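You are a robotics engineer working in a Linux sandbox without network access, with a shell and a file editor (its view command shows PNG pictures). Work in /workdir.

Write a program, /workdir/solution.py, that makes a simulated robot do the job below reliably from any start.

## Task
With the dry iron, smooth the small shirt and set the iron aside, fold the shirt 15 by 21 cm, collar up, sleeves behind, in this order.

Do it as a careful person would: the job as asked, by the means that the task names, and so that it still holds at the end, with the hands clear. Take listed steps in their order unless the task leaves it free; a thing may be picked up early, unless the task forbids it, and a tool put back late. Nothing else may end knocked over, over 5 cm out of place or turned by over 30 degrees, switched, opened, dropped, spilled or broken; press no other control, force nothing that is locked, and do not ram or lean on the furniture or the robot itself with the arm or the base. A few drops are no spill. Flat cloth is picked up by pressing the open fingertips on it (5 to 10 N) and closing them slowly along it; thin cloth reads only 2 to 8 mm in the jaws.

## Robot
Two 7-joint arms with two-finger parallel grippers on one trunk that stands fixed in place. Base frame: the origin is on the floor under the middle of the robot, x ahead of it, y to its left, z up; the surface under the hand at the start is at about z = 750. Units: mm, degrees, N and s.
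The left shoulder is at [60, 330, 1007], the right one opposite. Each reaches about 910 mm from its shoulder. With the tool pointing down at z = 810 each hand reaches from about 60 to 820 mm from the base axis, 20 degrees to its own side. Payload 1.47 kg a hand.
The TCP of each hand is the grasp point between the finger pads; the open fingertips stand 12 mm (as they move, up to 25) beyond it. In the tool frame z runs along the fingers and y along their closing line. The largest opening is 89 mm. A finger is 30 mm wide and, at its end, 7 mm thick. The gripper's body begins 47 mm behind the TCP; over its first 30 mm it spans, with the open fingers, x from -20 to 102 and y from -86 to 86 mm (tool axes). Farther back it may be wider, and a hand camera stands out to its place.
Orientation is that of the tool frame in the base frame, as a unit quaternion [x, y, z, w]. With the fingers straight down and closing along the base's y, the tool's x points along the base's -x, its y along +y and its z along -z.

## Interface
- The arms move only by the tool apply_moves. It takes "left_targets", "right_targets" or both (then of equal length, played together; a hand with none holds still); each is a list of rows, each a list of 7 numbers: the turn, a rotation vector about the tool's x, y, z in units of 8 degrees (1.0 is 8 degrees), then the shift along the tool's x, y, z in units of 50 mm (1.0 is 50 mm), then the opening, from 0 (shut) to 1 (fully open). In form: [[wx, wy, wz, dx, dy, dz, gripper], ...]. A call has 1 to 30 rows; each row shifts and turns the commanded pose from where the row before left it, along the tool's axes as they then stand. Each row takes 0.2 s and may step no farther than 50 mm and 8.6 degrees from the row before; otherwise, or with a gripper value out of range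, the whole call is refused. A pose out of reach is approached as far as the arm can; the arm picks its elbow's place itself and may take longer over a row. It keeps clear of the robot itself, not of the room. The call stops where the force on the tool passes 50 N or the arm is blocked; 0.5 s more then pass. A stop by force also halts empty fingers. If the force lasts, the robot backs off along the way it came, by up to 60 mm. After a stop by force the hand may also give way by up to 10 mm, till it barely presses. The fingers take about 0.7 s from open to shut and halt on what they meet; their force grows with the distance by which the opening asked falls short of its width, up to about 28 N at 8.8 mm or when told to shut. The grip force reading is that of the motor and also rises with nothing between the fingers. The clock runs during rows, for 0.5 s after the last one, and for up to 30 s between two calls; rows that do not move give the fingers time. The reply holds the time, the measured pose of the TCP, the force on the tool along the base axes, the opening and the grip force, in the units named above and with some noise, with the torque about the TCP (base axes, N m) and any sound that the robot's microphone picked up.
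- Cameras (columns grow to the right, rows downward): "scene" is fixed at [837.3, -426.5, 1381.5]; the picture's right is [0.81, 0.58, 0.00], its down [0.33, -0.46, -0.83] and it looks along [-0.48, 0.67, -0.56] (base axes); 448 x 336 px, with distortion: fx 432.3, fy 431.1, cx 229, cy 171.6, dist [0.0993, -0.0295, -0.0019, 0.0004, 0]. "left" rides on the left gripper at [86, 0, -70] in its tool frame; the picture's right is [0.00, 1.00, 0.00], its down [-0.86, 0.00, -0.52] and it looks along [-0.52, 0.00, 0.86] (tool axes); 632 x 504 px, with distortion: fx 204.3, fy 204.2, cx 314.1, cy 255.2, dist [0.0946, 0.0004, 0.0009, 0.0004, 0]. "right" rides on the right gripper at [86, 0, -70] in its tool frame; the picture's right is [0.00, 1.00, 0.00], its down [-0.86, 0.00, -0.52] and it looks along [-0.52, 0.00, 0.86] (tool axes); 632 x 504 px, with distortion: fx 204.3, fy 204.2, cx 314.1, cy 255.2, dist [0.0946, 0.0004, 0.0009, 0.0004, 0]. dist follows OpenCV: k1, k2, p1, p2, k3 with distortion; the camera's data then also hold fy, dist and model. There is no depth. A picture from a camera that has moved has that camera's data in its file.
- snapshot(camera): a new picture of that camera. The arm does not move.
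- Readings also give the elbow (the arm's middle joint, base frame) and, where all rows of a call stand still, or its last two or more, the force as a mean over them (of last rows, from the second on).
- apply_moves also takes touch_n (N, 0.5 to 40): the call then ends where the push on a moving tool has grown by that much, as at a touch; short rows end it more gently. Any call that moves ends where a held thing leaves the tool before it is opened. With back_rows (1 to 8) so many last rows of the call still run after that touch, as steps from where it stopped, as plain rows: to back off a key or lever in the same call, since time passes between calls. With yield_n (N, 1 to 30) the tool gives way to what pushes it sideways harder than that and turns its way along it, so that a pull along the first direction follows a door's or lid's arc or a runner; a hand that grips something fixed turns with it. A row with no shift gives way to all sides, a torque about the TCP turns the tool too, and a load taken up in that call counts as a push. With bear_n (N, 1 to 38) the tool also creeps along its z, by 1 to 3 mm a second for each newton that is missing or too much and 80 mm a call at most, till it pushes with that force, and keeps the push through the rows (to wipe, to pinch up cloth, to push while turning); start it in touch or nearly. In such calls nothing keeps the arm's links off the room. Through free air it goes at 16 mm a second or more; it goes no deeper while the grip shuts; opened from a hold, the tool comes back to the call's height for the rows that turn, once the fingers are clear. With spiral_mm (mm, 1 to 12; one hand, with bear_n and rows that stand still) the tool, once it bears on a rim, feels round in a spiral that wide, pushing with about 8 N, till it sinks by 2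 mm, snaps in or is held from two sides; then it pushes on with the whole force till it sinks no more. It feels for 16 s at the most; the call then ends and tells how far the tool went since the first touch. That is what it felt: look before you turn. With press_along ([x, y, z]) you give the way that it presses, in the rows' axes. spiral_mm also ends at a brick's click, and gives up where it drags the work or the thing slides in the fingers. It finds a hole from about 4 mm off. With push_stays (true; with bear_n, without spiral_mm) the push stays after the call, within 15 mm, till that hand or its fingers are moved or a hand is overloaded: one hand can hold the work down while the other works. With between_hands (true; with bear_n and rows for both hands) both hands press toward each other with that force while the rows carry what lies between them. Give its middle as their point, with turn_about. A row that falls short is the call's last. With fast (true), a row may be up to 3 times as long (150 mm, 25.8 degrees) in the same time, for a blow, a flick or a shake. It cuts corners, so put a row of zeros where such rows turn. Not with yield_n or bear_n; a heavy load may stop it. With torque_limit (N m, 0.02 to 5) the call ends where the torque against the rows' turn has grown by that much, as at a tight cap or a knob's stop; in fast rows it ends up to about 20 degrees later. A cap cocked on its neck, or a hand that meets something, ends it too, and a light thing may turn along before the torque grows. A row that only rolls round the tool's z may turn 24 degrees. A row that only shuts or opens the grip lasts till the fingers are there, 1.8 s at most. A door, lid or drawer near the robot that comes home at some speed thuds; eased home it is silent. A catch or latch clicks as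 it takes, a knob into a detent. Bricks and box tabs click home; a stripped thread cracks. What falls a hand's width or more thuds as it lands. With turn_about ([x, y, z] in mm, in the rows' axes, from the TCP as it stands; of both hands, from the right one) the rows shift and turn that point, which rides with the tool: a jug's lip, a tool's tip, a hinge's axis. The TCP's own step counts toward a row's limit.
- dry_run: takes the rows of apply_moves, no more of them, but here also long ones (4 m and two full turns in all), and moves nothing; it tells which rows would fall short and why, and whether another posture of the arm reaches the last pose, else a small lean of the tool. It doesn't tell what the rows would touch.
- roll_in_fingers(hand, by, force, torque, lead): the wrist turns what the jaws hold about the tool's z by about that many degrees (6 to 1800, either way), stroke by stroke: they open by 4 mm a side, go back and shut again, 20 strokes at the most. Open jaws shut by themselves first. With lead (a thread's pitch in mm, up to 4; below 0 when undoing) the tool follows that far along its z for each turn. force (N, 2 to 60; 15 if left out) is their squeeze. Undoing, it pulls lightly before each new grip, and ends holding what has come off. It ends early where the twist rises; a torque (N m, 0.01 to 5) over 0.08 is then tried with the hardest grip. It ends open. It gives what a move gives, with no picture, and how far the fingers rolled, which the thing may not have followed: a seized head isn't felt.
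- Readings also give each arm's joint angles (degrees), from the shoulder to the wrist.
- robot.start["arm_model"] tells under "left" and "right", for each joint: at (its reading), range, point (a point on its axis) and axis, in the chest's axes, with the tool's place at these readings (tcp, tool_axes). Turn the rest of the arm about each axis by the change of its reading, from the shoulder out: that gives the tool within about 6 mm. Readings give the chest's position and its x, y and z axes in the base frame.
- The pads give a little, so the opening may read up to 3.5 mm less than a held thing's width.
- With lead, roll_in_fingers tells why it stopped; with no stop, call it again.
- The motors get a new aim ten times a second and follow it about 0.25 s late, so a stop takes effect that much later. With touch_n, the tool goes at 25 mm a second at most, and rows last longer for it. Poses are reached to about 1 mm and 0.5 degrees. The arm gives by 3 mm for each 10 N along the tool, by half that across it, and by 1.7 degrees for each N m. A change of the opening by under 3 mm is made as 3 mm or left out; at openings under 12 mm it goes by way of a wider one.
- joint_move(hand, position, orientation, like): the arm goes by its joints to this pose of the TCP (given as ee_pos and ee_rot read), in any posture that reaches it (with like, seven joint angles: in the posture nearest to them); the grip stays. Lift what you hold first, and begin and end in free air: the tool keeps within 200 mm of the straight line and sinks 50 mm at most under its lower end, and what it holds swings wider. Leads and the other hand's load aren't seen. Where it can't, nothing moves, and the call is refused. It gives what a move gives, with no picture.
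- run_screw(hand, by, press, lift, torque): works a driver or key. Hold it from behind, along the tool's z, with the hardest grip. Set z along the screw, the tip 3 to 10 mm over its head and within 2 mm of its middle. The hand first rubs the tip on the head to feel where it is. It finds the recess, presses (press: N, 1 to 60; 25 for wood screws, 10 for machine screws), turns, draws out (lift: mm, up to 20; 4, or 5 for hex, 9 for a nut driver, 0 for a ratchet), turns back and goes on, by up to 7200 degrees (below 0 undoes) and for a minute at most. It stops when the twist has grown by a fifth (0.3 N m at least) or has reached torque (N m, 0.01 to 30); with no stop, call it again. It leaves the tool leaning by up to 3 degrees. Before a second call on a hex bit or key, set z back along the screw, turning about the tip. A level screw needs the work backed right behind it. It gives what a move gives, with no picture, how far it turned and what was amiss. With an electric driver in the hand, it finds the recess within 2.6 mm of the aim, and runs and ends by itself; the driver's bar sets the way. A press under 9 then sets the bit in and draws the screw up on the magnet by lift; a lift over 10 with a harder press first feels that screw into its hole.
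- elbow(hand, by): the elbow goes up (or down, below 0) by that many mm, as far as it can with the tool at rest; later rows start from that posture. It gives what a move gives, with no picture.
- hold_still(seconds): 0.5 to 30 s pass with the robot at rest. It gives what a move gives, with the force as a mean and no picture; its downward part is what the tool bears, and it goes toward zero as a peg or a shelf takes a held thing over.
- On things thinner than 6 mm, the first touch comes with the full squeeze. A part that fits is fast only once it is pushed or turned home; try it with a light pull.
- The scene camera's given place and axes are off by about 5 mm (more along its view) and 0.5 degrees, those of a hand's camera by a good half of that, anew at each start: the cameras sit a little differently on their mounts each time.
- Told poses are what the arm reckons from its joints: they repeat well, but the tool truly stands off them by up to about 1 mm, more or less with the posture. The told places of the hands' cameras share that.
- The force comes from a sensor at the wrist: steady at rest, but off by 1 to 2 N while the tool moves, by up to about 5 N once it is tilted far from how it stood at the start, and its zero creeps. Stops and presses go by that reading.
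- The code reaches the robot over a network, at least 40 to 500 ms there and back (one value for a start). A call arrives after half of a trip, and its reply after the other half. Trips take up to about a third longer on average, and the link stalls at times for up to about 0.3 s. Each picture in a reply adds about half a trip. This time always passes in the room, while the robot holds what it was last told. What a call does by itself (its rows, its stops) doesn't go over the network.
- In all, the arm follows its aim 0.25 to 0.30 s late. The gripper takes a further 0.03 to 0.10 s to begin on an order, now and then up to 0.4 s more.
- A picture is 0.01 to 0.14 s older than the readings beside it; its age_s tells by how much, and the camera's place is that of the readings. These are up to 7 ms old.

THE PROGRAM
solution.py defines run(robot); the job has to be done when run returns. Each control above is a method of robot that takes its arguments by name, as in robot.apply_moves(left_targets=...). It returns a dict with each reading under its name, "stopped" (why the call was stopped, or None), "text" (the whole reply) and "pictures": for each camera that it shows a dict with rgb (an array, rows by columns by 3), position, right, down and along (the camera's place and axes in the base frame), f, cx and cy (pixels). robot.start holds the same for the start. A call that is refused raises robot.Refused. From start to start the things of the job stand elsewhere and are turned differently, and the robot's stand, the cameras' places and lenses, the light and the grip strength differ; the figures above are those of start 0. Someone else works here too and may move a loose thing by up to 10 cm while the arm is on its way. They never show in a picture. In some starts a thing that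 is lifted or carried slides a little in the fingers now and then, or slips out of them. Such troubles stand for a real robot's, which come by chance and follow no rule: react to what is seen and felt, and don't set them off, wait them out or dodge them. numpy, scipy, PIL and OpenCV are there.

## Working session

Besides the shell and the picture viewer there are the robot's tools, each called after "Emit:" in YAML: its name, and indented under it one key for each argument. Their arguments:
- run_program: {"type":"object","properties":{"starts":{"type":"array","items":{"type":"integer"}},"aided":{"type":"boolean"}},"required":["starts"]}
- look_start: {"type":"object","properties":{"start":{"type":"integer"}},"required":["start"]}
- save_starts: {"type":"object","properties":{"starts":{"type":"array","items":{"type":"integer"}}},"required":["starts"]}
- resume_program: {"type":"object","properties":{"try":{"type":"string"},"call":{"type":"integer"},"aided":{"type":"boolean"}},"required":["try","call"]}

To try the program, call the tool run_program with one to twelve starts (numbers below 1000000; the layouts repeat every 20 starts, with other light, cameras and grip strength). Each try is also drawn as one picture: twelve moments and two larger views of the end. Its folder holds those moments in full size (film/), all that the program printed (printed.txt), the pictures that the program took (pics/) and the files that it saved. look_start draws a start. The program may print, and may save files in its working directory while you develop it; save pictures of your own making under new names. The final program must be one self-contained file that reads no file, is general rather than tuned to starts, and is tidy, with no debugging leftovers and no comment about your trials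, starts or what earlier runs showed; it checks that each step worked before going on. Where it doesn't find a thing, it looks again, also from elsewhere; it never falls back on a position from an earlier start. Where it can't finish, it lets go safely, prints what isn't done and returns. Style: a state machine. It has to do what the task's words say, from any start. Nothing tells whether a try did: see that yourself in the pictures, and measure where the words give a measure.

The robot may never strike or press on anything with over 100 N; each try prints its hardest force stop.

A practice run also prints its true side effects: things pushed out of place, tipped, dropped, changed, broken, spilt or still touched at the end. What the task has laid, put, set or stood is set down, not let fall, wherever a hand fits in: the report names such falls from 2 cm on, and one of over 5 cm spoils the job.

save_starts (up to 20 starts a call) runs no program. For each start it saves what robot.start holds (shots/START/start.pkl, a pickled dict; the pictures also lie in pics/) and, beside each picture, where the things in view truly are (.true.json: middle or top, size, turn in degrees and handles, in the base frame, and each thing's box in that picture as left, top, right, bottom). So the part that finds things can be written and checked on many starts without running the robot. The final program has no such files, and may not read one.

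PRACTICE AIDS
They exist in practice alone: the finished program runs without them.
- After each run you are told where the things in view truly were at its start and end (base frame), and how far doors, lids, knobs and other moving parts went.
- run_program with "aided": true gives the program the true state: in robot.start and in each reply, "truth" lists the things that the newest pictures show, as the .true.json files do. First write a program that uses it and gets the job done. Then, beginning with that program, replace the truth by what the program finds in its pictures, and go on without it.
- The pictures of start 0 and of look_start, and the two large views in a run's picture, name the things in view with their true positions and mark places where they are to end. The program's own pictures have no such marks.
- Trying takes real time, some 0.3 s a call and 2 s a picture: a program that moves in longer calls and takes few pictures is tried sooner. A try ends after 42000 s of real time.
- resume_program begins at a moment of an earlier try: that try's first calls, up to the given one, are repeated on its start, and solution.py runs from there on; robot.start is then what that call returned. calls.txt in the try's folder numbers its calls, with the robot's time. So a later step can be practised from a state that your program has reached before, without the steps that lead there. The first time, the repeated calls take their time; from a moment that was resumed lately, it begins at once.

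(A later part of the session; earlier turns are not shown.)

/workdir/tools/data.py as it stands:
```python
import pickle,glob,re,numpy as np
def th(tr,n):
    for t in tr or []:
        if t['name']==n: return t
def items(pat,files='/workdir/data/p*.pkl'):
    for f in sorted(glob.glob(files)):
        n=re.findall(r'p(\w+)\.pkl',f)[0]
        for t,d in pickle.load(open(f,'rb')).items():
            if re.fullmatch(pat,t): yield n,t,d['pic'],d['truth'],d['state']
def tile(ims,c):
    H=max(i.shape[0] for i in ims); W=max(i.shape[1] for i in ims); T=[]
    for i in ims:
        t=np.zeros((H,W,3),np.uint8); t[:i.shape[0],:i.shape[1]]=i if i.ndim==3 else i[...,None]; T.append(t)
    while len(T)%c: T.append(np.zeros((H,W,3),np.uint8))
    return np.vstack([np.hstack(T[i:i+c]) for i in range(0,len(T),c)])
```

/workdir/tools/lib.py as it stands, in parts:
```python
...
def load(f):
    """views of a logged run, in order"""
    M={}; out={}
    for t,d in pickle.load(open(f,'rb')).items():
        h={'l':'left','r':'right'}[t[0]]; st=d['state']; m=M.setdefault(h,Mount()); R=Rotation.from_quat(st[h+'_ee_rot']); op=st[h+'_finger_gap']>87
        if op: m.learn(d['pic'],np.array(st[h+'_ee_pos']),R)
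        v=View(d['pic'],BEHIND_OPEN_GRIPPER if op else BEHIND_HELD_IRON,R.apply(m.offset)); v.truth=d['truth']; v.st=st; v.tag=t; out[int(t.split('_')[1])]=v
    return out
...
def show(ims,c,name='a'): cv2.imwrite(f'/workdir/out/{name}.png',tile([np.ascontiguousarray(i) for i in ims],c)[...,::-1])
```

```bash
cd /workdir; cat src/d_job.py
```

```text
# ---------------------------------------------------------------- the job

CAMERA_DOWN = 31  # the tilt at which a hand camera looks straight down
PARKED = {"left": Pose.at(280 + 480j, 1000, 0), "right": Pose.at(320 - 500j, 1000, 0, 15)}
LOOKOUTS = {"left": (520 + 330j, 480 + 130j, 560 - 40j), "right": (410 - 70j, 430 - 280j, 430 + 120j)}
HOVER_Z = REST_TOP + GRIP_HEIGHT + 66
CLEAR_Z = 925
MOST_TRIES = 8
STEPS = ("smoothing the shirt", "setting the iron aside", "folding the sides in",
         "folding the shirt to size")


class Job:
    """Each state is a method that returns the next state. After Trouble it is tried again."""

    def __init__(self, robot):
        self.arms = Arms(robot)
        self.tries = Counter()
        self.done = set()
        self.shirt = self.cloth = self.views = self.table_edge = None
        self.iron = self.iron_home = self.ironing = self.ironed_at = None
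        self.iron_state = self.smooth  # what the iron is taken up for
        self.iron_is_aside = True
        self.side = NEAR

    def run(self):
        state = self.locate_shirt
        while state:
            self.tries[state.__name__] += 1
            if self.tries[state.__name__] > MOST_TRIES:
                print(f"Giving up at {state.__name__}.")
                state = self.give_up
            try:
                state = state()
            except Trouble as trouble:
                print(f"{state.__name__}: {trouble}")
                state = self.recover(state)
        for step in STEPS:
            if step not in self.done:
                print(f"Not done: {step}.")

    def recover(self, state):
        self.let_go()
        if state in (self.take_iron, self.smooth, self.locate_rest, self.put_iron):
            return self.take_iron
        if state in (self.fold_side, self.tuck_in):
            return self.inspect_side
        return {self.turn_shirt: self.align_shirt, self.fold_in_half: self.inspect_packet,
                self.give_up: None, self.withdraw: None}.get(state, state)

    # ---- states: laying the shirt ready

    def locate_shirt(self):
        self.park("left")
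        for place in LOOKOUTS["right"]:
            self.arms.swing("right", Pose.at(place, 1050, 0, CAMERA_DOWN))
            views = [self.arms.look("right")]
            self.shirt = find_shirt(views, place + 140)
            if self.shirt:
                self.table_edge = find_table_edge(views, self.shirt.origin)
                return self.align_shirt
        raise Trouble("the shirt was not found")

    def align_shirt(self):
        self.look_at_cloth(self.shirt)
        self.shirt = find_shirt(self.views, self.shirt.origin)
        if not self.shirt:
            return self.locate_shirt
        if self.ironed_at and self.shirt.is_near(self.ironed_at, 60, 20):
            self.done.update(STEPS[:2])
        self.ironed_at = None
        goal = working_place(self.views, self.shirt, self.table_edge)
        turns = self.tries["turn_shirt"]
        if not self.shirt.is_near(goal, 14 + 8 * turns, 4 + 2 * turns):
            return self.turn_shirt
        if STEPS[0] in self.done:
            return self.fold_side
        self.ironing = ironing_plan(self.views, self.shirt, self.table_edge)
        self.iron_state = self.smooth
        return self.locate_iron

    def turn_shirt(self):
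        paths = turning_paths(self.shirt, working_place(self.views, self.shirt, self.table_edge))
        self.approach_cloth({hand: path[0] for hand, path in paths.items()})
        self.arms.follow(paths, speed=70, bear_n=3)
        self.rise(HANDS)
        return self.align_shirt

    # ---- states: ironing

    def locate_iron(self):
        self.park("right")
        for place in LOOKOUTS["left"]:
            self.arms.swing("left", Pose.at(place, 1070, 0, CAMERA_DOWN))
            iron = find_iron(self.arms.look("left"), place + 180, 280)
            if iron:
                self.iron = iron.frame
                self.swing_to_iron()
                return self.take_iron
        raise Trouble("the iron was not found")

    def take_iron(self):
        if self.arms.is_wound_up("left"):
            self.swing_to_iron()
        iron = self.look_at_iron()
        if not iron:
            return self.locate_iron
        self.iron_home = self.iron_home or iron.frame
        grip = holding(iron.frame, np.clip(iron.sole_z, TABLE_Z, REST_TOP) + GRIP_HEIGHT)
        self.arms.go("left", grip.raised(30).with_gap(64), grip.with_gap(64), speed=110)
        self.iron_is_aside = False
        self.arms.go("left", grip)
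        self.lift_iron()
        return self.iron_state

    def smooth(self):
        tilt, path = self.ironing
        middle = Frame(path[0], IRONING_HEADING)
        self.carry_iron(middle)
        if self.cloth.has_moved([self.arms.look("left", BEHIND_HELD_IRON)]):
            return self.locate_rest
        self.arms.spread_elbow("left")
        self.set_iron_down(middle, IRONING_Z)
        self.shift_grip(middle, tilt)
        strokes = [holding(Frame(place, IRONING_HEADING), IRONING_Z, tilt) for place in path]
        down = strokes[0].rotation.inv().apply([0, 0, -1]).tolist()
        self.arms.go("left", *strokes, speed=IRONING_SPEED, bear_n=IRONING_PUSH, press_along=down)
        self.ironed_at, self.iron_state = self.shirt, self.locate_rest
        self.shift_grip(middle, 0)
        self.lift_iron()
        return self.locate_rest

    def locate_rest(self):
        """From beside it, where the iron in the hand does not hide it."""
        self.iron_state, home = self.locate_rest, self.iron_home
        for offset, heading in ((-92 - 255j, IRONING_HEADING), (-92 - 225j, 160)):
            self.carry_iron(Frame(home.origin + offset, heading))
            rest = find_rest(self.arms.look("left", BEHIND_HELD_IRON), home)
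            if rest:
                self.iron_home = home if rest.is_near(home, 15, 10) else rest
                break
        return self.put_iron

    def put_iron(self):
        self.iron_state = self.put_iron
        self.carry_iron(self.iron_home)
        self.set_iron_down(self.iron_home, REST_TOP + GRIP_HEIGHT)
        self.release_iron()
        iron = self.look_at_iron()
        if not (iron and iron.frame.is_near(self.iron_home, 20, 12)):
            raise Trouble("the iron does not stand on its rest")
        self.iron_is_aside = True
        self.arms.go("left", reachable("left", holding(self.iron, 1000, gap=WIDE_OPEN)))
        self.park("left")
        return self.align_shirt

    # ---- states: folding

    def fold_side(self):
        if self.side == NEAR:
            self.lay_over(SIDE_PINCHES, PACKET_WIDTH / 2 - FOLD_BULGE, self.drag())
        else:
            own = self.shirt.own(self.cloth.places)
            near_edge = np.percentile(own.imag[own.imag < 0], 1)
            line = np.clip(near_edge + PACKET_WIDTH, 66, 82) - FOLD_BULGE
            self.lay_over(SIDE_PINCHES, line)
        return self.inspect_side

    def inspect_side(self):
        self.look_at_cloth(self.shirt)
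        self.shirt = (find_shirt(self.views, self.shirt.origin, lambda own: own.imag > 20)
                      or self.shirt)
        if fit_shirt(self.views, self.shirt, lambda own: own.imag * self.side > 100)[1] > 0.5:
            return self.fold_side
        if self.overhang():
            return self.tuck_in
        if self.side == NEAR:
            self.side = FAR
            del self.tries["fold_side"], self.tries["inspect_side"], self.tries["tuck_in"]
            return self.fold_side
        self.done.add(STEPS[2])
        return self.fold_in_half

    def tuck_in(self):
        pinch = self.overhang()
        self.lay_over({"left" if pinch.u < -45 else "right": pinch}, PACKET_WIDTH / 2 - FOLD_BULGE)
        return self.inspect_side

    def fold_in_half(self):
        strip = self.cloth.outline().frame
        self.shirt = Frame(strip.at(3), strip.heading)
        fold = HalfFold(self.shirt)
        hand = fold.hand
        self.approach_cloth({hand: fold.flattening()[0]})
        self.arms.go(hand, *fold.flattening(), speed=40)
        self.arms.go(hand, *fold.closing(), bear_n=7)
        self.check_cloth_held([hand])
        self.arms.go(hand, *fold.carrying())
        self.check_cloth_held([hand])
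        self.arms.go(hand, *fold.leaving())
        self.rise([hand])
        return self.inspect_packet

    def inspect_packet(self):
        self.look_at_cloth(Frame(self.shirt.at(-PACKET_LENGTH / 2), self.shirt.heading))
        _, length, width = self.cloth.outline()
        print(f"The shirt measures {width:.0f} by {length:.0f} mm.")
        if length > 1.8 * PACKET_LENGTH:
            return self.fold_in_half
        if abs(length - PACKET_LENGTH) < 25 and abs(width - PACKET_WIDTH) < 25:
            self.done.add(STEPS[3])
        return self.withdraw

    # ---- states: ending

    def withdraw(self):
        for hand in HANDS:
            self.park(hand)

    def give_up(self):
        """A hot iron is not to stay on the shirt or on the table."""
        if not self.iron_is_aside:
            self.let_go()
            self.iron_state = self.put_iron
            if self.take_iron() == self.put_iron:
                self.put_iron()
        return self.withdraw

    # ---- steps of both hands

    def park(self, hand):
        if np.linalg.norm(self.arms.pose(hand).position - PARKED[hand].position) > 20:
            self.arms.swing(hand, PARKED[hand])

    def rise(self, hands):
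        poses = {hand: self.arms.pose(hand) for hand in hands}
        self.arms.follow({hand: [reachable(hand, pose.at_height(max(pose.position[2], z)))
                                 for z in (CLEAR_Z - 100, CLEAR_Z)]
                          for hand, pose in poses.items()})

    def let_go(self):
        """Set down what the hands hold, open them and lift them clear."""
        for hand in HANDS:
            pose = self.arms.pose(hand)
            if pose.position[2] > TRAVEL_Z and pose.gap > 0:
                continue
            with contextlib.suppress(Trouble):
                if hand == "left" and not self.iron_is_aside:
                    if self.iron_hangs():
                        self.arms.go(hand, pose.at_height(IRONING_Z - 12), speed=25, touch_n=6)
                    self.release_iron()
                else:
                    self.arms.go(hand, pose.with_gap(max(pose.gap, 30)))
            with contextlib.suppress(Trouble):
                self.rise([hand])

    # ---- steps with the iron

    def swing_to_iron(self):
        self.arms.go("left", reachable("left", self.arms.pose("left").at_height(1000)))
        self.arms.swing("left", holding(self.iron, 1000), elbow_out=35)

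    def look_at_iron(self):
        """From right over its handle; the hand follows it if it stands elsewhere."""
        for _ in range(3):
            expected = self.iron
            self.arms.go("left", reachable("left", holding(expected, HOVER_Z, gap=WIDE_OPEN)))
            iron = find_iron(self.arms.look("left"), expected.at(DIAL_U), 150)
            if not iron:
                return None
            self.iron = iron.frame
            if iron.frame.is_near(expected, 15, 10):
                break
        return iron

    def held_iron(self):
        pose = self.arms.pose("left")
        return Frame(pose.place, wrap(pose.yaw + 180))

    def iron_hangs(self):
        return 23 < self.arms.gap("left") < 35 and self.arms.load("left") > 4.5

    def lift_iron(self):
        self.arms.go("left", self.arms.pose("left").at_height(CARRY_Z), speed=60)
        if not self.iron_hangs():
            raise Trouble("the iron did not come up with the hand")

    def carry_iron(self, goal):
        self.arms.go("left", *carrying_path(self.held_iron(), goal), speed=78)
        if not self.iron_hangs():
            raise Trouble("the iron has slipped out of the hand")

    def set_iron_down(self, frame, z):
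        self.arms.go("left", holding(frame, z + 12), speed=60)
        if not self.arms.go("left", holding(frame, z - 12), speed=25, touch_n=6):
            raise Trouble("the iron did not touch down")

    def shift_grip(self, frame, tilt):
        """With the iron standing, loosen the fingers and take it anew at the proper height."""
        grip = holding(frame, IRONING_Z, tilt)
        self.arms.go("left", self.arms.pose("left").with_gap(34))
        self.arms.go("left", grip.with_gap(34), grip)
        if not 23 < self.arms.gap("left") < 35:
            raise Trouble("the handle is not between the fingers")

    def release_iron(self):
        self.iron = self.held_iron()
        self.arms.go("left", self.arms.pose("left").with_gap(64))
        self.rise(["left"])

    # ---- steps with the cloth

    def look_at_cloth(self, near):
        """From three sides, so that glare or a finger in one picture is made up for by another."""
        self.views = []
        first = complex(max(near.origin.real - 120, 330), min(near.origin.imag + 120, 200))
        for place, yaw in ((first, 0), (first - 180j, 0), (first - 360j, 60)):
            lookout = Pose.at(place, 985, yaw, CAMERA_DOWN)
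            self.arms.follow({"left": [PARKED["left"]], "right": [lookout]})
            self.views.append(self.arms.look("right"))
        self.cloth = Cloth(self.views, near, self.table_edge)

    def approach_cloth(self, goals):
        """Bring the fingertips just over the cloth, after a last look that it is still there."""
        for hand, aside in (("right", -45j), ("left", 45j)):
            if hand in goals:
                above = goals[hand]._replace(position=xyz(goals[hand].place + aside, TRAVEL_Z))
                self.arms.swing(hand, above)
            else:
                self.park(hand)
        self.arms.follow({hand: [goal.raised(90).with_gap(WIDE_OPEN)]
                          for hand, goal in goals.items()})
        if self.cloth.has_moved([self.arms.look(hand) for hand in goals]):
            raise Trouble("the shirt has been moved")
        self.lower(goals)

    def lower(self, goals):
        self.arms.follow({hand: [goal.raised(28)] for hand, goal in goals.items()}, speed=150)
        self.arms.follow({hand: [goal.raised(3)] for hand, goal in goals.items()}, speed=50)

    def empty_hands(self, hands):
        return [hand for hand in hands if self.arms.gap(hand) < 1.5]

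    def check_cloth_held(self, hands):
        if self.empty_hands(hands):
            raise Trouble("the cloth is not between the fingers")

    def drag(self):
        """How far the shirt is pulled in: clear of the iron, in easy reach, but on the table."""
        x = self.shirt.origin.real
        wanted = x - min(self.iron_home.origin.real - 182, 470)
        return float(np.clip(wanted, 0, max(0, x - self.table_edge - PACKET_WIDTH / 2 - 23)))

    def overhang(self):
        """The pinch for what juts out farthest on the side being folded, or None."""
        own = self.shirt.own(self.cloth.places)
        out = own.imag * self.side
        if out.max() < PACKET_WIDTH / 2 + 35:
            return None
        return Pinch(np.median(own.real[out > out.max() - 20]), out.max() - 34, 3)

    def lay_over(self, pinches, line, drag=0):
        """Pinch the shirt's edge, pull the whole shirt outward by `drag`, and fold the side in."""
        folds, empty = {}, list(pinches)
        for shift in (0, 8, -10):
            for hand in empty:
                pinch = pinches[hand]._replace(v=pinches[hand].v + shift)
                folds[hand] = SideFold(hand, self.shirt, self.side, pinch, line)
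            starts = {hand: folds[hand].closing()[0] for hand in empty}
            if shift:
                self.arms.follow({hand: [self.arms.pose(hand).raised(25)] for hand in empty})
                self.lower(starts)
            else:
                self.approach_cloth(starts)
            self.arms.follow({hand: folds[hand].closing() for hand in empty}, bear_n=7)
            empty = self.empty_hands(folds)
            if not empty:
                break
        self.check_cloth_held(folds)
        if drag:
            self.arms.follow({hand: fold.pulling(drag) for hand, fold in folds.items()}, speed=110)
            self.shirt = Frame(self.shirt.at(1j * self.side * drag), self.shirt.heading)
        self.arms.follow({hand: fold.carrying(drag) for hand, fold in folds.items()}, speed=160)
        self.arms.follow({hand: fold.leaving(drag) for hand, fold in folds.items()})
        self.rise(folds)


def run(robot):
    Job(robot).run()
```

```bash
cd /workdir; for f in tools/build.sh tools/lib.py tools/var.py tools/keep.sh tools/lg.py tools/irn.py dev/log.py dev/ghost.py; do echo "=== $f"; cat $f; done; ls runs; ls runs/* | head -30
```

```text
=== tools/build.sh
#!/bin/bash
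# build.sh [dev file ...]  -> solution.py
cd /workdir; cat src/[a-d]_*.py "$@" > solution.py; python3 -m py_compile solution.py && wc -l solution.py
=== tools/lib.py
import sys; sys.path.insert(0,'/workdir/tools')
from data import *
import cv2,time,glob
exec(''.join(open(f).read() for f in sorted(glob.glob('/workdir/src/[a-d]_*.py'))))
TP=np.array([-175-154j,-175+154j,172+131j,172-131j,205])
def true_shirt(tr):
    t=th(tr,'small shirt'); P=np.array(t['own_corners']+[t['neck']])[:,:2]@[1,1j]
    r=((P-P.mean())*(TP-TP.mean()).conj()).sum(); r/=abs(r); return Frame(P.mean()-r*TP.mean(),np.degrees(np.angle(r)))
def true_iron(tr):
    t=th(tr,'dry iron'); h=t['handles'][0]; return Frame(complex(*h[:2])-4*way(t['yaw']),t['yaw']),h[2]-102
def err(T,F): e=T.own(F.origin); return f"{e.real:.0f},{e.imag:.0f},{wrap(F.heading-T.heading):.1f}"
MOUNTS={}
def view(n,t,c,st,hidden=None):
    h={'l':'left','r':'right'}[t[0]]; m=MOUNTS.setdefault((n,h),Mount()); R=Rotation.from_quat(st[h+'_ee_rot'])
    if st[h+'_finger_gap']>87: m.learn(c,np.array(st[h+'_ee_pos']),R)
    return View(c,hidden or BEHIND_OPEN_GRIPPER,R.apply(m.offset))
import json,pickle
def starts(h):
    for d in sorted(glob.glob('/workdir/shots/*'),key=lambda d:int(d.split('/')[-1])):
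        st=pickle.load(open(d+'/start.pkl','rb')); tr=sum((json.load(open(f))['things'] for f in glob.glob(d+'/pics/*.true.json')),[])
        yield 's'+d.split('/')[-1],h[0]+'_start',st['pictures'][h],tr,st
def load(f):
    """views of a logged run, in order"""
    M={}; out={}
    for t,d in pickle.load(open(f,'rb')).items():
        h={'l':'left','r':'right'}[t[0]]; st=d['state']; m=M.setdefault(h,Mount()); R=Rotation.from_quat(st[h+'_ee_rot']); op=st[h+'_finger_gap']>87
        if op: m.learn(d['pic'],np.array(st[h+'_ee_pos']),R)
        v=View(d['pic'],BEHIND_OPEN_GRIPPER if op else BEHIND_HELD_IRON,R.apply(m.offset)); v.truth=d['truth']; v.st=st; v.tag=t; out[int(t.split('_')[1])]=v
    return out
def top(v,grid,z=753):
    im=np.dstack([np.nan_to_num(v.sample(v.picture['rgb'][...,i].astype(float),grid.places,z)) for i in range(3)]).astype(np.uint8); return im[::-1,::-1]
def show(ims,c,name='a'): cv2.imwrite(f'/workdir/out/{name}.png',tile([np.ascontiguousarray(i) for i in ims],c)[...,::-1])
=== tools/var.py
import pickle
def write(V):
    o={tuple(float(x) for x in pickle.load(open(f'/workdir/shots/{n}/start.pkl','rb'))['left_ee_pos']):c for n,c in V.items()}
    assert len(o)==len(V); open('/workdir/dev/var.py','w').write('VAR.update('+repr(o)+')\n'); print(list(V))
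=== tools/keep.sh
#!/bin/bash
cd /workdir; r=$1; for d in runs/$(printf %03d $r)_start*; do n=${d##*start}; cp $d/pics.pkl data/r${r}_$n.pkl; cp $d/log.txt data/r${r}_$n.txt; done; date
=== tools/lg.py
import sys,re
# lg.py file [from to] : compact log; S/I shown only if changed by > 3
f=sys.argv[1]; a,b=(int(sys.argv[2]),int(sys.argv[3])) if len(sys.argv)>3 else (0,9999)
only=len(sys.argv)==3
pS=pI=None; n=0
for l in open(f):
    l=l.rstrip('\n'); m=re.match(r'  (\d+) t',l)
    if m: n=int(m[1])
    if not a<=n<=b: continue
    S=re.search(r' S(-?\d+,.*?) top(\d+)',l); I=re.search(r' I\[(.*?)\] y(\S+) t(\S+)',l)
    l2=l
    if S: l2=l2.replace(S[0],'')
    if I: l2=l2.replace(I[0],'')
    l2=l2.replace(' g88.8','').replace('appl ','').replace('the force on the tool changed by as much as was asked; the c','touch').replace('left hand out of reach, approached as far as the arm can','OOR').replace('right hand out of reach, approached as far as the arm can','OOR').replace('(1 is at the shoulder)','').replace('.0,',',').replace('.0]',']')
    if only and m and not ('STOP' in l or 'TEXT' in l): continue
    if 'snap' in l2 and not only:
        l2=''
    if S:
        v=[int(x) for x in re.findall(r'-?\d+',S[1])]
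        if pS is None or max(abs(x-y) for x,y in zip(v,pS))>3: l2+=S[0]; pS=v
    if I:
        v=[int(x) for x in re.findall(r'-?\d+',I[0])]
        if pI is None or max(abs(x-y) for x,y in zip(v,pI))>1: l2+=I[0].replace(', ',','); pI=v
    if l2.strip(): print(l2.strip())
=== tools/irn.py
import sys,re,numpy as np
for f in sys.argv[1:]:
    print('##',f); on=False; P0=None; o=''
    for l in open(f):
        if l.startswith('=='):
            if on and o: print(o)
            on='smooth' in l; P0=None; o=''
        if not on: continue
        if 'TROUBLE' in l: o+=' TROUBLE'
        m=re.match(r'  (\d+) t\S+ appl L\[(.*?)\] F\[(.*?)\]',l); S=re.search(r' S(-?\d+,.*?) top(\d+)',l); I=re.search(r' t(\d+)$',l.strip())
        if not(m and S): continue
        P=np.array([[int(x) for x in p.split(',')] for p in S[1].split()]); P=P[:,0]+1j*P[:,1]
        if P0 is None: P0=P
        r=np.angle(((P-P.mean())*(P0-P0.mean()).conj()).sum(),deg=True); d=P.mean()-P0.mean()
        if float(m[3].split(',')[2])>3: o+=f" | {m[1]}({m[2]}) t{I and I[1]}"+(f" **{d.real:.0f},{d.imag:.0f},{r:.0f}°" if abs(P-P0).max()>3 else '')
        P0=P
=== dev/log.py


# ======== development logging (never part of the final program)
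import pickle, time, traceback
T0 = time.time(); PICS = {}; NOW = dict(state='', job=None, truth=None)
def log(*a):
    with open('log.txt', 'a') as f: f.write(' '.join(str(x) for x in a) + '\n')
def th(tr, n):
    for t in tr or []:
        if t['name'] == n: return t
def truth_str():
    tr, job, o = NOW['truth'], NOW['job'], ''
    t = th(tr, 'small shirt')
    if t and job and job.shirt:
        P = np.array(t['own_corners'] + [t['neck']]); w = job.shirt.own(P[:, 0] + 1j * P[:, 1])
        o += ' S' + ' '.join(f'{a.real:.0f},{a.imag:.0f},{z - 750:.0f}' for a, z in zip(w, P[:, 2])) + f" top{t['top_z']:.0f}"
    t = th(tr, 'dry iron')
    if t and 'fold' not in NOW['state']: o += f" I{[round(v) for v in t['handles'][0]]} y{t['yaw']:.0f} t{t['tilt']}"
    return o
class Proxy:
    def __init__(s, r): s.r = r; s.start = r.start; s.Refused = r.Refused; s.n = 0; s.last = r.start
    def __getattr__(s, name):
        def call(**kw):
            try: r = getattr(s.r, name)(**kw)
            except s.Refused as e: log('   REFUSED', name, kw.get('hand'), kw.get('position'), e); raise
            s.n += 1; NOW['truth'] = r.get('truth'); reply = r; r = s.last = {**s.last, 'stopped': None, 'text': '', **r}
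            hs = [h for h in HANDS if h + '_targets' in kw or kw.get('hand') == h]
            o = f"  {s.n} t{r['time_s']} {name[:4]}"
            if name == 'snapshot':
                h = kw['camera']; tag = f"{h[0]}_{s.n}_{NOW['state']}"; o += ' ' + tag
                job = NOW['job']
                PICS[tag] = dict(pic=r['pictures'][h], truth=r.get('truth'), state=dict({k: v for k, v in r.items() if k not in ('pictures', 'truth', 'text')}, shirt=job and job.shirt and tuple(job.shirt), edge=job and job.table_edge))
                pickle.dump(PICS, open('pics.pkl', 'wb'))
            for h in hs:
                o += f" {h[0].upper()}{[round(v) for v in r[h + '_ee_pos']]} F{r[h + '_force']} g{r[h + '_finger_gap']}".replace(', ', ',')
                if name in ('joint_move', 'elbow') or r['stopped'] or 'press_along' in kw: o += f" q{[round(v) for v in r[h + '_joint angles']]}".replace(', ', ',')
            if r['stopped']: o += ' STOP ' + str(r['stopped'])[:90]
            for l in r['text'].split('\n'):
                if any(w in l for w in ('out of reach', 'short', 'sound', 'heard', 'thud', 'clear of')): o += ' TEXT ' + l[:200]
            log(o + truth_str()); return reply
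        return call
def traced(name):
    f = getattr(Job, name)
    def g(self):
        NOW['state'] = name; NOW['job'] = self; log(f'== {name} real {time.time() - T0:.0f}')
        try: r = f(self)
        except Trouble as e: log('   TROUBLE', e); raise
        log(f'   -> shirt {self.shirt and (np.round(self.shirt.origin), round(self.shirt.heading, 1))} iron {self.iron and (np.round(self.iron.origin), self.iron.heading)}'.replace('np.complex128', '').replace('np.float64', '').replace('np.int64', '') + truth_str()); return r
    g.__name__ = name; setattr(Job, name, g)
for _n in 'locate_shirt align_shirt turn_shirt locate_iron take_iron smooth locate_rest put_iron fold_side inspect_side tuck_in fold_in_half inspect_packet withdraw give_up'.split(): traced(_n)
VAR = {}
def main(robot): Job(robot).run()
def run(robot):
    for pos, code in VAR.items():
        if np.linalg.norm(np.array(pos) - robot.start['left_ee_pos']) < 2: log('VAR', code); exec(code, globals())
    try: main(Proxy(robot))
    except Exception: log(traceback.format_exc()); print(traceback.format_exc()[-150:])
=== dev/ghost.py
_tips = Pose.of_tips
Pose.of_tips = classmethod(lambda c, p, h, r, g: _tips(p, h + 32, r, g))
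_follow = Arms.follow
def follow(s, paths, speed=220, **o): o.pop('bear_n', 0); return _follow(s, paths, speed, **o)
Arms.follow = follow
Job.empty_hands = lambda s, h: []
_hm = Cloth.has_moved
Cloth.has_moved = lambda s, v: log('   has_moved', _hm(s, v))
def main(robot):
    j = Job(robot)
    def t(f, *a):
        try: f(*a)
        except Trouble as e: log('   GHOST TROUBLE', e); j.let_go()
    j.locate_shirt(); j.align_shirt(); goal = working_place(j.views, j.shirt, j.table_edge); log('goal', goal, 'edge', j.table_edge)
    t(j.turn_shirt); j.look_at_cloth(j.shirt); j.shirt = goal
    j.locate_iron(); j.iron_home = j.look_at_iron().frame; log('home', j.iron_home)
    j.arms.go("left", holding(j.iron.shifted(-60), 1000, gap=WIDE_OPEN)); j.park('left')
    for j.side in (NEAR, FAR):
        log('== fold', j.side); j.look_at_cloth(j.shirt); t(j.lay_over, SIDE_PINCHES, 70, j.drag() * (j.side == NEAR))
    j.look_at_cloth(j.shirt); s = j.shirt
    j.cloth.outline = lambda: Outline(Frame(s.at(-3), s.heading), 0, 0)
    t(j.fold_in_half); j.inspect_packet(); j.withdraw()
003_start0
004_start1
004_start2
004_start4
004_start7
005_start0
005_start1
005_start12
005_start13
005_start14
005_start16
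005_start18
005_start19
005_start2
005_start5
005_start6
005_start8
007_start1
007_start119
007_start12
007_start14
007_start19
007_start27
007_start39
007_start47
007_start59
007_start7
007_start79
007_start99
008_start0
008_start119
008_start14
008_start19
008_start27
008_start39
008_start47
008_start5
008_start59
008_start7
008_start79
008_start99
009_start200
009_start201
009_start202
009_start203
009_start205
009_start206
009_start208
009_start211
009_start214
009_start217
009_start218
009_start219
010_start0
010_start11
010_start13
010_start14
010_start18
010_start2
010_start5
010_start6
011_start2
012_start11
012_start18
012_start2
012_start5
013_start0
013_start11
013_start13
013_start15
013_start17
013_start18
013_start2
013_start201
013_start3
013_start4
013_start5
013_start6
014_start0
014_start1
014_start11
014_start13
014_start15
014_start17
014_start19
014_start2
014_start3
014_start4
014_start5
014_start6
runs/003_start0:
calls.txt
film.png
printed.txt
solution.py

runs/004_start1:
calls.txt
film.png
printed.txt
solution.py

runs/004_start2:
calls.txt
film.png
printed.txt
solution.py

runs/004_start4:
calls.txt
film.png
printed.txt
solution.py

runs/004_start7:
calls.txt
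film.png
printed.txt
solution.py
```

```bash
cd /workdir; cat tools/fake2.py; cat dev/var.py | head -40; nproc; free -g; df -h . | tail -1
```

```text
"""offline stand-in with a flat synthetic world: catches coding errors, long rows, reach"""
import sys,pickle,time
exec(open('/workdir/tools/lib.py').read())
LAY={0:(498,-21,189),1:(504,-70,5),2:(448,-120,175),5:(654,-120,-10),6:(648,30,180),8:(548,30,170),11:(548,-170,180),13:(504,-120,10),14:(598,-120,170),15:(604,31,0),18:(654,29,12)}
class Refused(Exception): pass
U,Vv=np.meshgrid(np.arange(632.),np.arange(504.)); RAY=np.stack([(U-314)/204,(Vv-255)/204,U*0+1],-1)
class Fake:
    Refused=Refused
    def __init__(s,n):
        s.start=pickle.load(open('/workdir/shots/0/start.pkl','rb')); s.st=dict(s.start,stopped=None,text='')
        x,y,h=LAY[n]; s.c=complex(x,y); s.shirt=Frame(s.c,h); s.cut=lambda o:True; s.iron=Frame(s.c+92+372j,0); s.held=False; s.t=0; s.n=0; s.near={'left':(1e9,),'right':(1e9,)}; s.far=0; s.path=[]
    def rep(s): s.t+=0.8; s.n+=1; return dict(s.st)
    def setp(s,h,p,R):
        s.st[h+'_ee_pos']=list(p); s.st[h+'_ee_rot']=R.as_quat().tolist()
        d=np.linalg.norm(p-R.apply([0,0,237])-xyz(SHOULDERS[h],1002)); s.near[h]=min(s.near[h],(round(d),np.round(p).tolist())); s.far=max(s.far,d)
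    def apply_moves(s,left_targets=None,right_targets=None,**kw):
        if left_targets and right_targets: assert len(left_targets)==len(right_targets)
        s.st['stopped']=None
        for h,rows in (('left',left_targets),('right',right_targets)):
            if not rows: continue
            assert len(rows)<=30
            p=np.array(s.st[h+'_ee_pos']); R=Rotation.from_quat(s.st[h+'_ee_rot'])
            for r in rows:
                assert np.linalg.norm(r[:3])*8<=8.6,('turn',r); assert np.linalg.norm(r[3:6])<=1,('shift',r); assert 0<=r[6]<=1
                p=p+R.apply(np.array(r[3:6])*50); R=R*Rotation.from_rotvec(np.array(r[:3])*8,degrees=True); s.setp(h,p,R)
                if s.held and 'bear_n' in kw: s.path.append(complex(*p[:2]))
            g=r[6]*89
            if 'touch_n' in kw: s.st['stopped']='the force on the tool changed by as much as was asked'; s.setp(h,p+[0,0,12],R)
            if h=='left':
                s.held=g<20 and (s.held or (abs(complex(*p[:2])-s.iron.origin)<10 and p[2]>840))
                if s.held: x=R.apply([-1,0,0]); s.iron=Frame(complex(*p[:2]),np.degrees(np.arctan2(x[1],x[0])))
                s.st['left_force']=[0,0,-9 if s.held else 0]
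            s.st[h+'_finger_gap']=28 if s.held and h=='left' else max(g,4)
        s.t+=0.2*len(left_targets or right_targets); return s.rep()
    def joint_move(s,hand,position,orientation,like=None):
        json.dumps([position,orientation,like]); s.st['stopped']=None; s.setp(hand,np.array(position),Rotation.from_quat(orientation)); s.t+=3; return s.rep()
    def elbow(s,hand,by): return s.rep()
    def snapshot(s,camera):
        p=np.array(s.st[camera+'_ee_pos']); R=Rotation.from_quat(s.st[camera+'_ee_rot'])
        A=R.apply([[0,1,0],[-.857,0,-.515],[-.515,0,.857]]); c=p+R.apply([86,0,-70]); d=RAY@A; t=(753-c[2])/np.minimum(d[...,2],-1e-3); P=(c[0]+t*d[...,0])+1j*(c[1]+t*d[...,1])
        g=Grid(s.shirt,260,260,1); m=g.filled(s.shirt.at(SHIRT))&s.cut(g.own); q=P-s.c
        pale=(ndimage.map_coordinates(m*1.,g.index(P),order=0)>0)|(q.real<-248)|((q.real>3)&(q.real<243)&(q.imag<-228))|((q.real>2)&(q.real<237)&(q.imag>300)&(q.imag<435))
        rgb=np.where(pale[...,None],[200,200,200],[110,45,45]).astype(np.uint8)
        return dict(s.rep(),pictures={camera:dict(rgb=rgb,position=c,right=A[0],down=A[1],along=A[2],f=204,fy=204,cx=314,cy=255,dist=[0]*5)})
Mount.learn=lambda *a:None
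class J(Job):
    def turn_shirt(s):
        g=working_place(s.views,s.shirt,s.table_edge); r=super().turn_shirt(); W.shirt=g; print('  goal',np.round(g.origin-W.c),'edge',round(s.table_edge-W.c.real),end=''); return r
    def lay_over(s,pinches,line,drag=0):
        tl=[SideFold(h,s.shirt,s.side,p,line).tilt for h,p in pinches.items()]
        super().lay_over(pinches,line,drag); W.shirt=W.shirt.shifted(-drag); print(f' line {line:.0f} drag {drag:.0f} tilt {tl}',end='')
        W.cut=(lambda o:o.imag>-75) if s.side==NEAR else (lambda o:abs(o.imag)<75)
    def fold_in_half(s):
        r=super().fold_in_half(); f=HalfFold(s.shirt); print(' half',f.hand,f.tilt,err(W.shirt,s.shirt)); W.cut=lambda o:(abs(o.imag)<75)&(o.real<-5); return r
    def smooth(s):
        r=super().smooth(); g=Grid(W.shirt,260,260,4); m=g.filled(W.shirt.at(SHIRT)); dw=sum(g.filled(Frame(p,138).at(SOLE))*0.2 for p in W.path)
        print(f' tilt {s.ironing[0]} rows {len(W.path)} cover {(dw[m]>0).mean():.3f} >1s {(dw[m]>1).mean():.3f} max {dw.max():.0f}s')
        im=np.dstack([np.clip(dw*60,0,255),m*120,m*0]).astype(np.uint8); r_,c_=g.index(np.array(W.path)); im=cv2.resize(im,None,fx=3,fy=3,interpolation=0); cv2.polylines(im,[np.c_[c_*3,r_*3].astype(np.int32)],False,(255,255,255)); IM.append(im[::-1,::-1]); return r
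find_iron=lambda *a:Iron(W.iron,759); find_rest=lambda *a:Frame(W.c+92+372j,2); IM=[]
for n in map(int,sys.argv[1:] or LAY):
    W=Fake(n); t=time.time(); print(n,LAY[n],end=''); J(W).run(); print('   calls',W.n,'t',round(W.t),'cpu',round(time.time()-t),'near',W.near,'far',round(W.far))
cv2.imwrite('/workdir/out/a.png',tile(IM,4))
VAR.update({(434.1, 434.5, 1068.9): 'IRONING_MARGIN,IRONING_PUSH,IRONING_SPEED=(45, 6, 65);HalfFold.PINCH_U=186', (396.5, 238.6, 1091.5): 'IRONING_MARGIN,IRONING_PUSH,IRONING_SPEED=(45, 2, 65);HalfFold.PINCH_U=180', (416.0, 203.5, 1076.1): 'IRONING_MARGIN,IRONING_PUSH,IRONING_SPEED=(55, 6, 65);HalfFold.PINCH_U=192', (441.3, 300.6, 1026.6): 'IRONING_MARGIN,IRONING_PUSH,IRONING_SPEED=(45, 6, 110);HalfFold.PINCH_U=186', (469.2, 425.4, 1041.3): 'IRONING_MARGIN,IRONING_PUSH,IRONING_SPEED=(45, 6, 65);HalfFold.PINCH_U=180', (435.1, 309.9, 1037.0): 'IRONING_MARGIN,IRONING_PUSH,IRONING_SPEED=(45, 2, 65);HalfFold.PINCH_U=192', (326.0, 629.3, 1091.0): 'IRONING_MARGIN,IRONING_PUSH,IRONING_SPEED=(55, 6, 65);HalfFold.PINCH_U=186', (449.2, 445.9, 1043.2): 'IRONING_MARGIN,IRONING_PUSH,IRONING_SPEED=(45, 6, 110);HalfFold.PINCH_U=180', (392.8, 361.8, 1088.4): 'IRONING_MARGIN,IRONING_PUSH,IRONING_SPEED=(45, 6, 65);HalfFold.PINCH_U=192', (417.9, 198.5, 1017.3): 'IRONING_MARGIN,IRONING_PUSH,IRONING_SPEED=(45, 2, 65);HalfFold.PINCH_U=186', (382.2, 372.5, 1057.9): 'IRONING_MARGIN,IRONING_PUSH,IRONING_SPEED=(55, 6, 65);HalfFold.PINCH_U=180', (261.9, 675.9, 1085.4): 'IRONING_MARGIN,IRONING_PUSH,IRONING_SPEED=(45, 6, 110);HalfFold.PINCH_U=192'})
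2
               total        used        free      shared  buff/cache   available
Mem:               3           0           3           0           0           3
Swap:              0           0           0
/dev/vda        252G  4.8G   77G   6% /
```

```bash
cd /workdir; cat > /tmp/a.py <<'E'
exec(open('/workdir/tools/lib.py').read())
ims=[]
for n in (0,5,17):
    V=load(f'data/r14_{n}.pkl'); ks=[k for k,v in V.items() if 'align' in v.tag][:3]
    for k in ks: ims.append(cv2.resize(V[k].picture['rgb'],None,fx=.7,fy=.7,interpolation=cv2.INTER_AREA))
show(ims,3)
E
python3 /tmp/a.py
```

```text
(no output)
```

View /workdir/out/a.png

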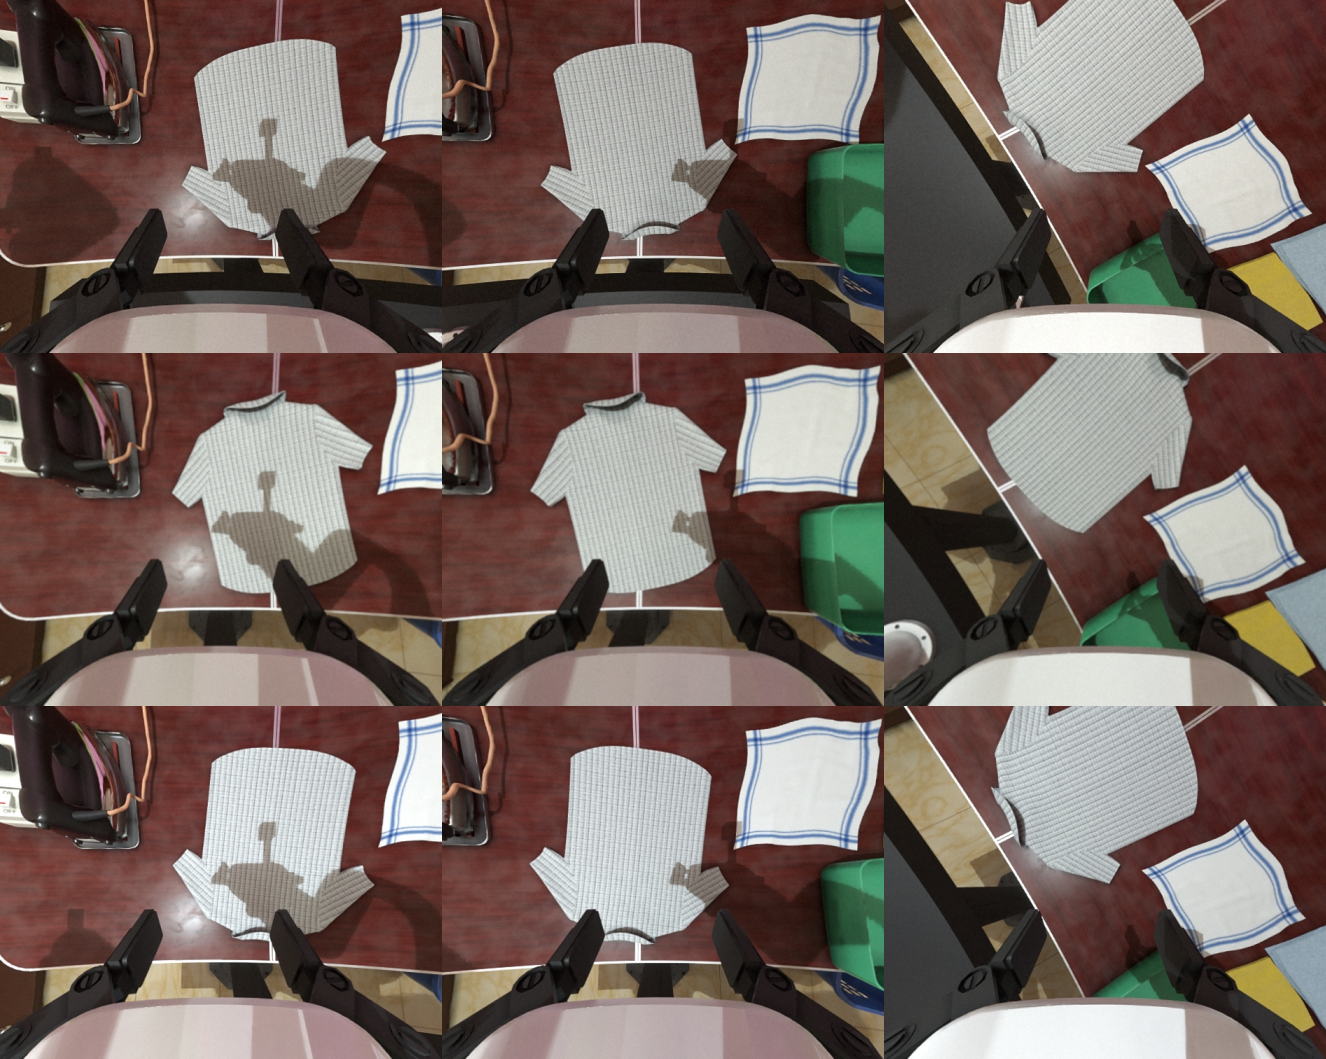

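```bash
cd /workdir; for n in 19 13 15; do echo "#### $n"; awk '/== smooth/,/== locate_rest/' data/r14_$n.txt | sed -E 's/ S-?[0-9]+,.* top[0-9]+//; s/ g[0-9.]+//' | cut -c1-170 | head -24; done; python3 tools/irn.py data/r14_{13,15,19}.txt data/r13_{2,3,4,11,17}.txt
```

```text
#### 19
== smooth real 343
  35 t70.4 appl L[496,44,885] F[1.0,-0.2,-9.0] I[494, 46, 893] y138 t0
  36 t70.4 snap l_36_smooth I[494, 47, 893] y138 t0
  37 t72.0 elbo L[497,45,886] F[0.8,-0.3,-9.0] q[-30,43,78,109,-46,68,22] I[495, 47, 893] y138 t0
  38 t73.3 appl L[496,44,860] F[0.6,-0.2,-9.0] I[494, 46, 868] y138 t0
  39 t75.1 appl L[497,44,847] F[0.3,-0.4,-6.8] q[-29,46,74,111,-50,64,24] STOP stopped in row 5 (left hand): the force on the tool changed by as much as was asked; the c 
  40 t76.2 appl L[497,44,847] F[0.2,-0.4,-0.1] I[495, 46, 854] y138 t0
  41 t78.0 appl L[497,45,849] F[0.5,-0.7,0.2] I[495, 47, 854] y138 t0
  42 t84.7 appl L[566,73,848] F[0.9,-2.0,5.7] q[-31,42,66,111,-49,49,16] I[564, 75, 853] y138 t0
  43 t91.4 appl L[608,-119,847] F[-1.8,0.7,5.6] q[12,58,48,67,-44,62,17] I[606, -117, 853] y138 t0
  44 t98.1 appl L[392,121,847] F[1.3,1.9,5.8] q[-90,17,119,151,-26,29,8] I[390, 122, 853] y138 t0
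  45 t104.0 appl L[495,41,847] F[-0.2,-2.7,5.8] q[-92,-24,124,123,35,39,-34] I[494, 43, 854] y138 t0
  46 t105.5 appl L[495,41,847] F[0.1,-0.4,0.0] I[493, 43, 854] y138 t0
  47 t107.3 appl L[497,47,846] F[-0.6,-1.6,0.6] I[497, 47, 854] y138 t1
  48 t108.8 appl L[497,47,886] F[0.2,-0.3,-8.9] I[497, 47, 894] y138 t1
   -> shirt ((497+9j), (-88.9)) iron ((591+354j), (-1)) I[497, 47, 894] y138 t1
== locate_rest real 1818
#### 13
== smooth real 335
  35 t61.8 appl L[494,-57,885] F[1.2,0.1,-9.0] I[492, -54, 891] y138 t0
  36 t61.8 snap l_36_smooth I[492, -54, 891] y138 t0
  37 t63.3 elbo L[494,-56,886] F[0.8,0.1,-9.1] q[-10,51,73,93,-51,74,30] I[492, -54, 892] y138 t0
  38 t64.5 appl L[493,-59,860] F[0.2,-0.2,-9.0] I[491, -57, 866] y138 t0
  39 t66.0 appl L[494,-58,849] F[0.7,-0.2,-6.0] q[-9,53,69,95,-53,70,30] STOP stopped in row 5 (left hand): the force on the tool changed by as much as was asked; the c I
  40 t67.3 appl L[494,-58,849] F[-0.1,0.0,-0.3] I[492, -56, 854] y138 t0
  41 t69.3 appl L[494,-57,849] F[-0.3,-0.2,-0.1] I[492, -56, 854] y138 t0
  42 t75.9 appl L[563,-28,848] F[1.5,-1.3,6.6] q[-19,46,62,107,-60,40,30] I[562, -27, 853] y138 t0
  43 t82.5 appl L[595,-210,847] F[-1.4,1.7,6.4] q[21,63,48,61,-53,54,26] I[594, -209, 853] y138 t0
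  44 t89.0 appl L[390,37,846] F[0.9,2.5,7.2] q[-63,11,100,149,-34,15,25] I[388, 38, 853] y138 t0
  45 t95.0 appl L[492,-60,846] F[0.8,-1.7,6.3] q[-3,28,46,118,-43,27,30] I[491, -59, 853] y138 t0
  46 t96.4 appl L[492,-60,846] F[0.0,0.1,-0.1] I[491, -60, 854] y138 t0
  47 t98.4 appl L[492,-56,844] F[-1.1,-1.0,0.4] I[493, -57, 854] y138 t1
  48 t99.7 appl L[492,-55,886] F[0.1,-0.2,-9.3] I[493, -56, 895] y138 t1
   -> shirt ((495-94j), (-88.4)) iron ((591+253j), (-1)) I[493, -56, 895] y138 t1
== locate_rest real 1876
#### 15
== smooth real 379
  35 t73.5 appl L[596,90,886] F[0.6,0.1,-9.3] I[594, 92, 892] y138 t0
  36 t73.5 snap l_36_smooth I[594, 92, 892] y138 t0
  37 t75.3 elbo L[596,91,886] F[0.7,0.3,-9.0] q[-27,53,74,91,-53,76,12] I[595, 93, 892] y138 t0
  38 t76.6 appl L[595,90,862] F[0.6,0.0,-9.0] I[594, 92, 868] y138 t1
  39 t78.4 appl L[596,90,848] F[0.6,0.0,-6.1] q[-26,56,71,93,-55,72,14] STOP stopped in row 5 (left hand): the force on the tool changed by as much as was asked; the c I[
  40 t79.6 appl L[596,90,848] F[-0.3,-0.1,-0.4] I[594, 92, 854] y138 t0
  41 t81.7 appl L[595,90,849] F[-0.7,-0.4,-0.2] I[594, 92, 854] y138 t0
  42 t88.6 appl L[613,18,848] F[-1.9,0.4,4.8] q[-26,53,66,102,-63,45,23] I[612, 20, 854] y138 t0
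  43 t95.3 appl L[546,179,848] F[3.5,0.4,7.3] q[-62,39,76,131,-56,32,11] I[545, 180, 853] y138 t0
  44 t102.1 appl L[600,-27,848] F[-1.5,0.5,6.5] q[-14,47,57,100,-54,40,23] I[599, -25, 854] y138 t1
  45 t108.8 appl L[708,130,847] F[0.2,-1.4,5.4] q[-26,52,54,90,-45,43,-2] I[707, 132, 853] y138 t0
  46 t115.6 appl L[490,148,847] F[1.2,0.8,4.5] q[-64,20,81,143,-34,18,2] I[489, 150, 853] y138 t0
  47 t122.3 appl L[594,88,847] F[-0.7,-1.8,5.2] q[-27,33,52,116,-37,28,5] I[593, 89, 854] y138 t0
  48 t124.0 appl L[594,88,847] F[0.2,-0.2,0.0] I[592, 89, 854] y138 t0
  49 t126.2 appl L[595,93,845] F[-0.6,-1.5,-0.2] I[596, 93, 854] y138 t0
  50 t127.7 appl L[595,93,885] F[0.4,-0.4,-9.1] I[596, 93, 894] y138 t1
   -> shirt ((596+55j), (-89.3)) iron ((691+404j), (-1)) I[596, 93, 894] y138 t1
== locate_rest real 2447
## data/r14_13.txt
 | 42(563,-28,848) t0 | 43(595,-210,847) t0 **2,0,0° | 44(390,37,846) t0 **-1,1,1° | 45(492,-60,846) t0 **8,-20,5°
## data/r14_15.txt
 | 42(613,18,848) t0 | 43(546,179,848) t0 | 44(600,-27,848) t1 **1,-1,-0° | 45(708,130,847) t0 | 46(490,148,847) t0 | 47(594,88,847) t0 **0,-1,1°
## data/r14_19.txt
 | 42(566,73,848) t0 | 43(608,-119,847) t0 | 44(392,121,847) t0 **-3,2,1° | 45(495,41,847) t0 **15,-27,5°
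## data/r13_2.txt
 | 98(636,-1,847) t0 | 99(551,-127,847) t0 | 100(654,48,847) t0 | 101(471,-44,847) t0 | 102(558,-174,847) t0 **26,-33,11° | 103(721,-8,845) t1 **-15,10,3° | 104(599,-41,846) t0 **-55,10,4°
## data/r13_3.txt
## data/r13_4.txt
 | 68(549,9,848) t0 | 69(668,-80,848) t0 | 70(506,36,848) t0 | 71(528,-136,848) t0 | 72(714,-94,848) t0 **-3,7,2° | 73(560,135,847) t0 **-1,-1,0° | 74(506,-56,847) t0 **3,-2,1° | 75(586,-6,847) t0
## data/r13_11.txt
 | 40(539,-102,846) t0 | 41(633,-57,845) t0 | 42(475,-125,844) t0 | 43(421,-250,842) t0 **1,1,0° | 44(680,-176,842) t0 **-0,1,0° | 45(515,42,841) t0 | 46(561,-75,841) t0
## data/r13_17.txt
 | 83(634,102,848) t0 | 84(752,36,848) t0 | 85(591,128,847) t0 | 86(649,-33,847) t1 | 87(798,121,846) t1 | 88(556,221,845) t1 **-20,9,3° | 89(667,94,845) t0 **13,-4,5°
```

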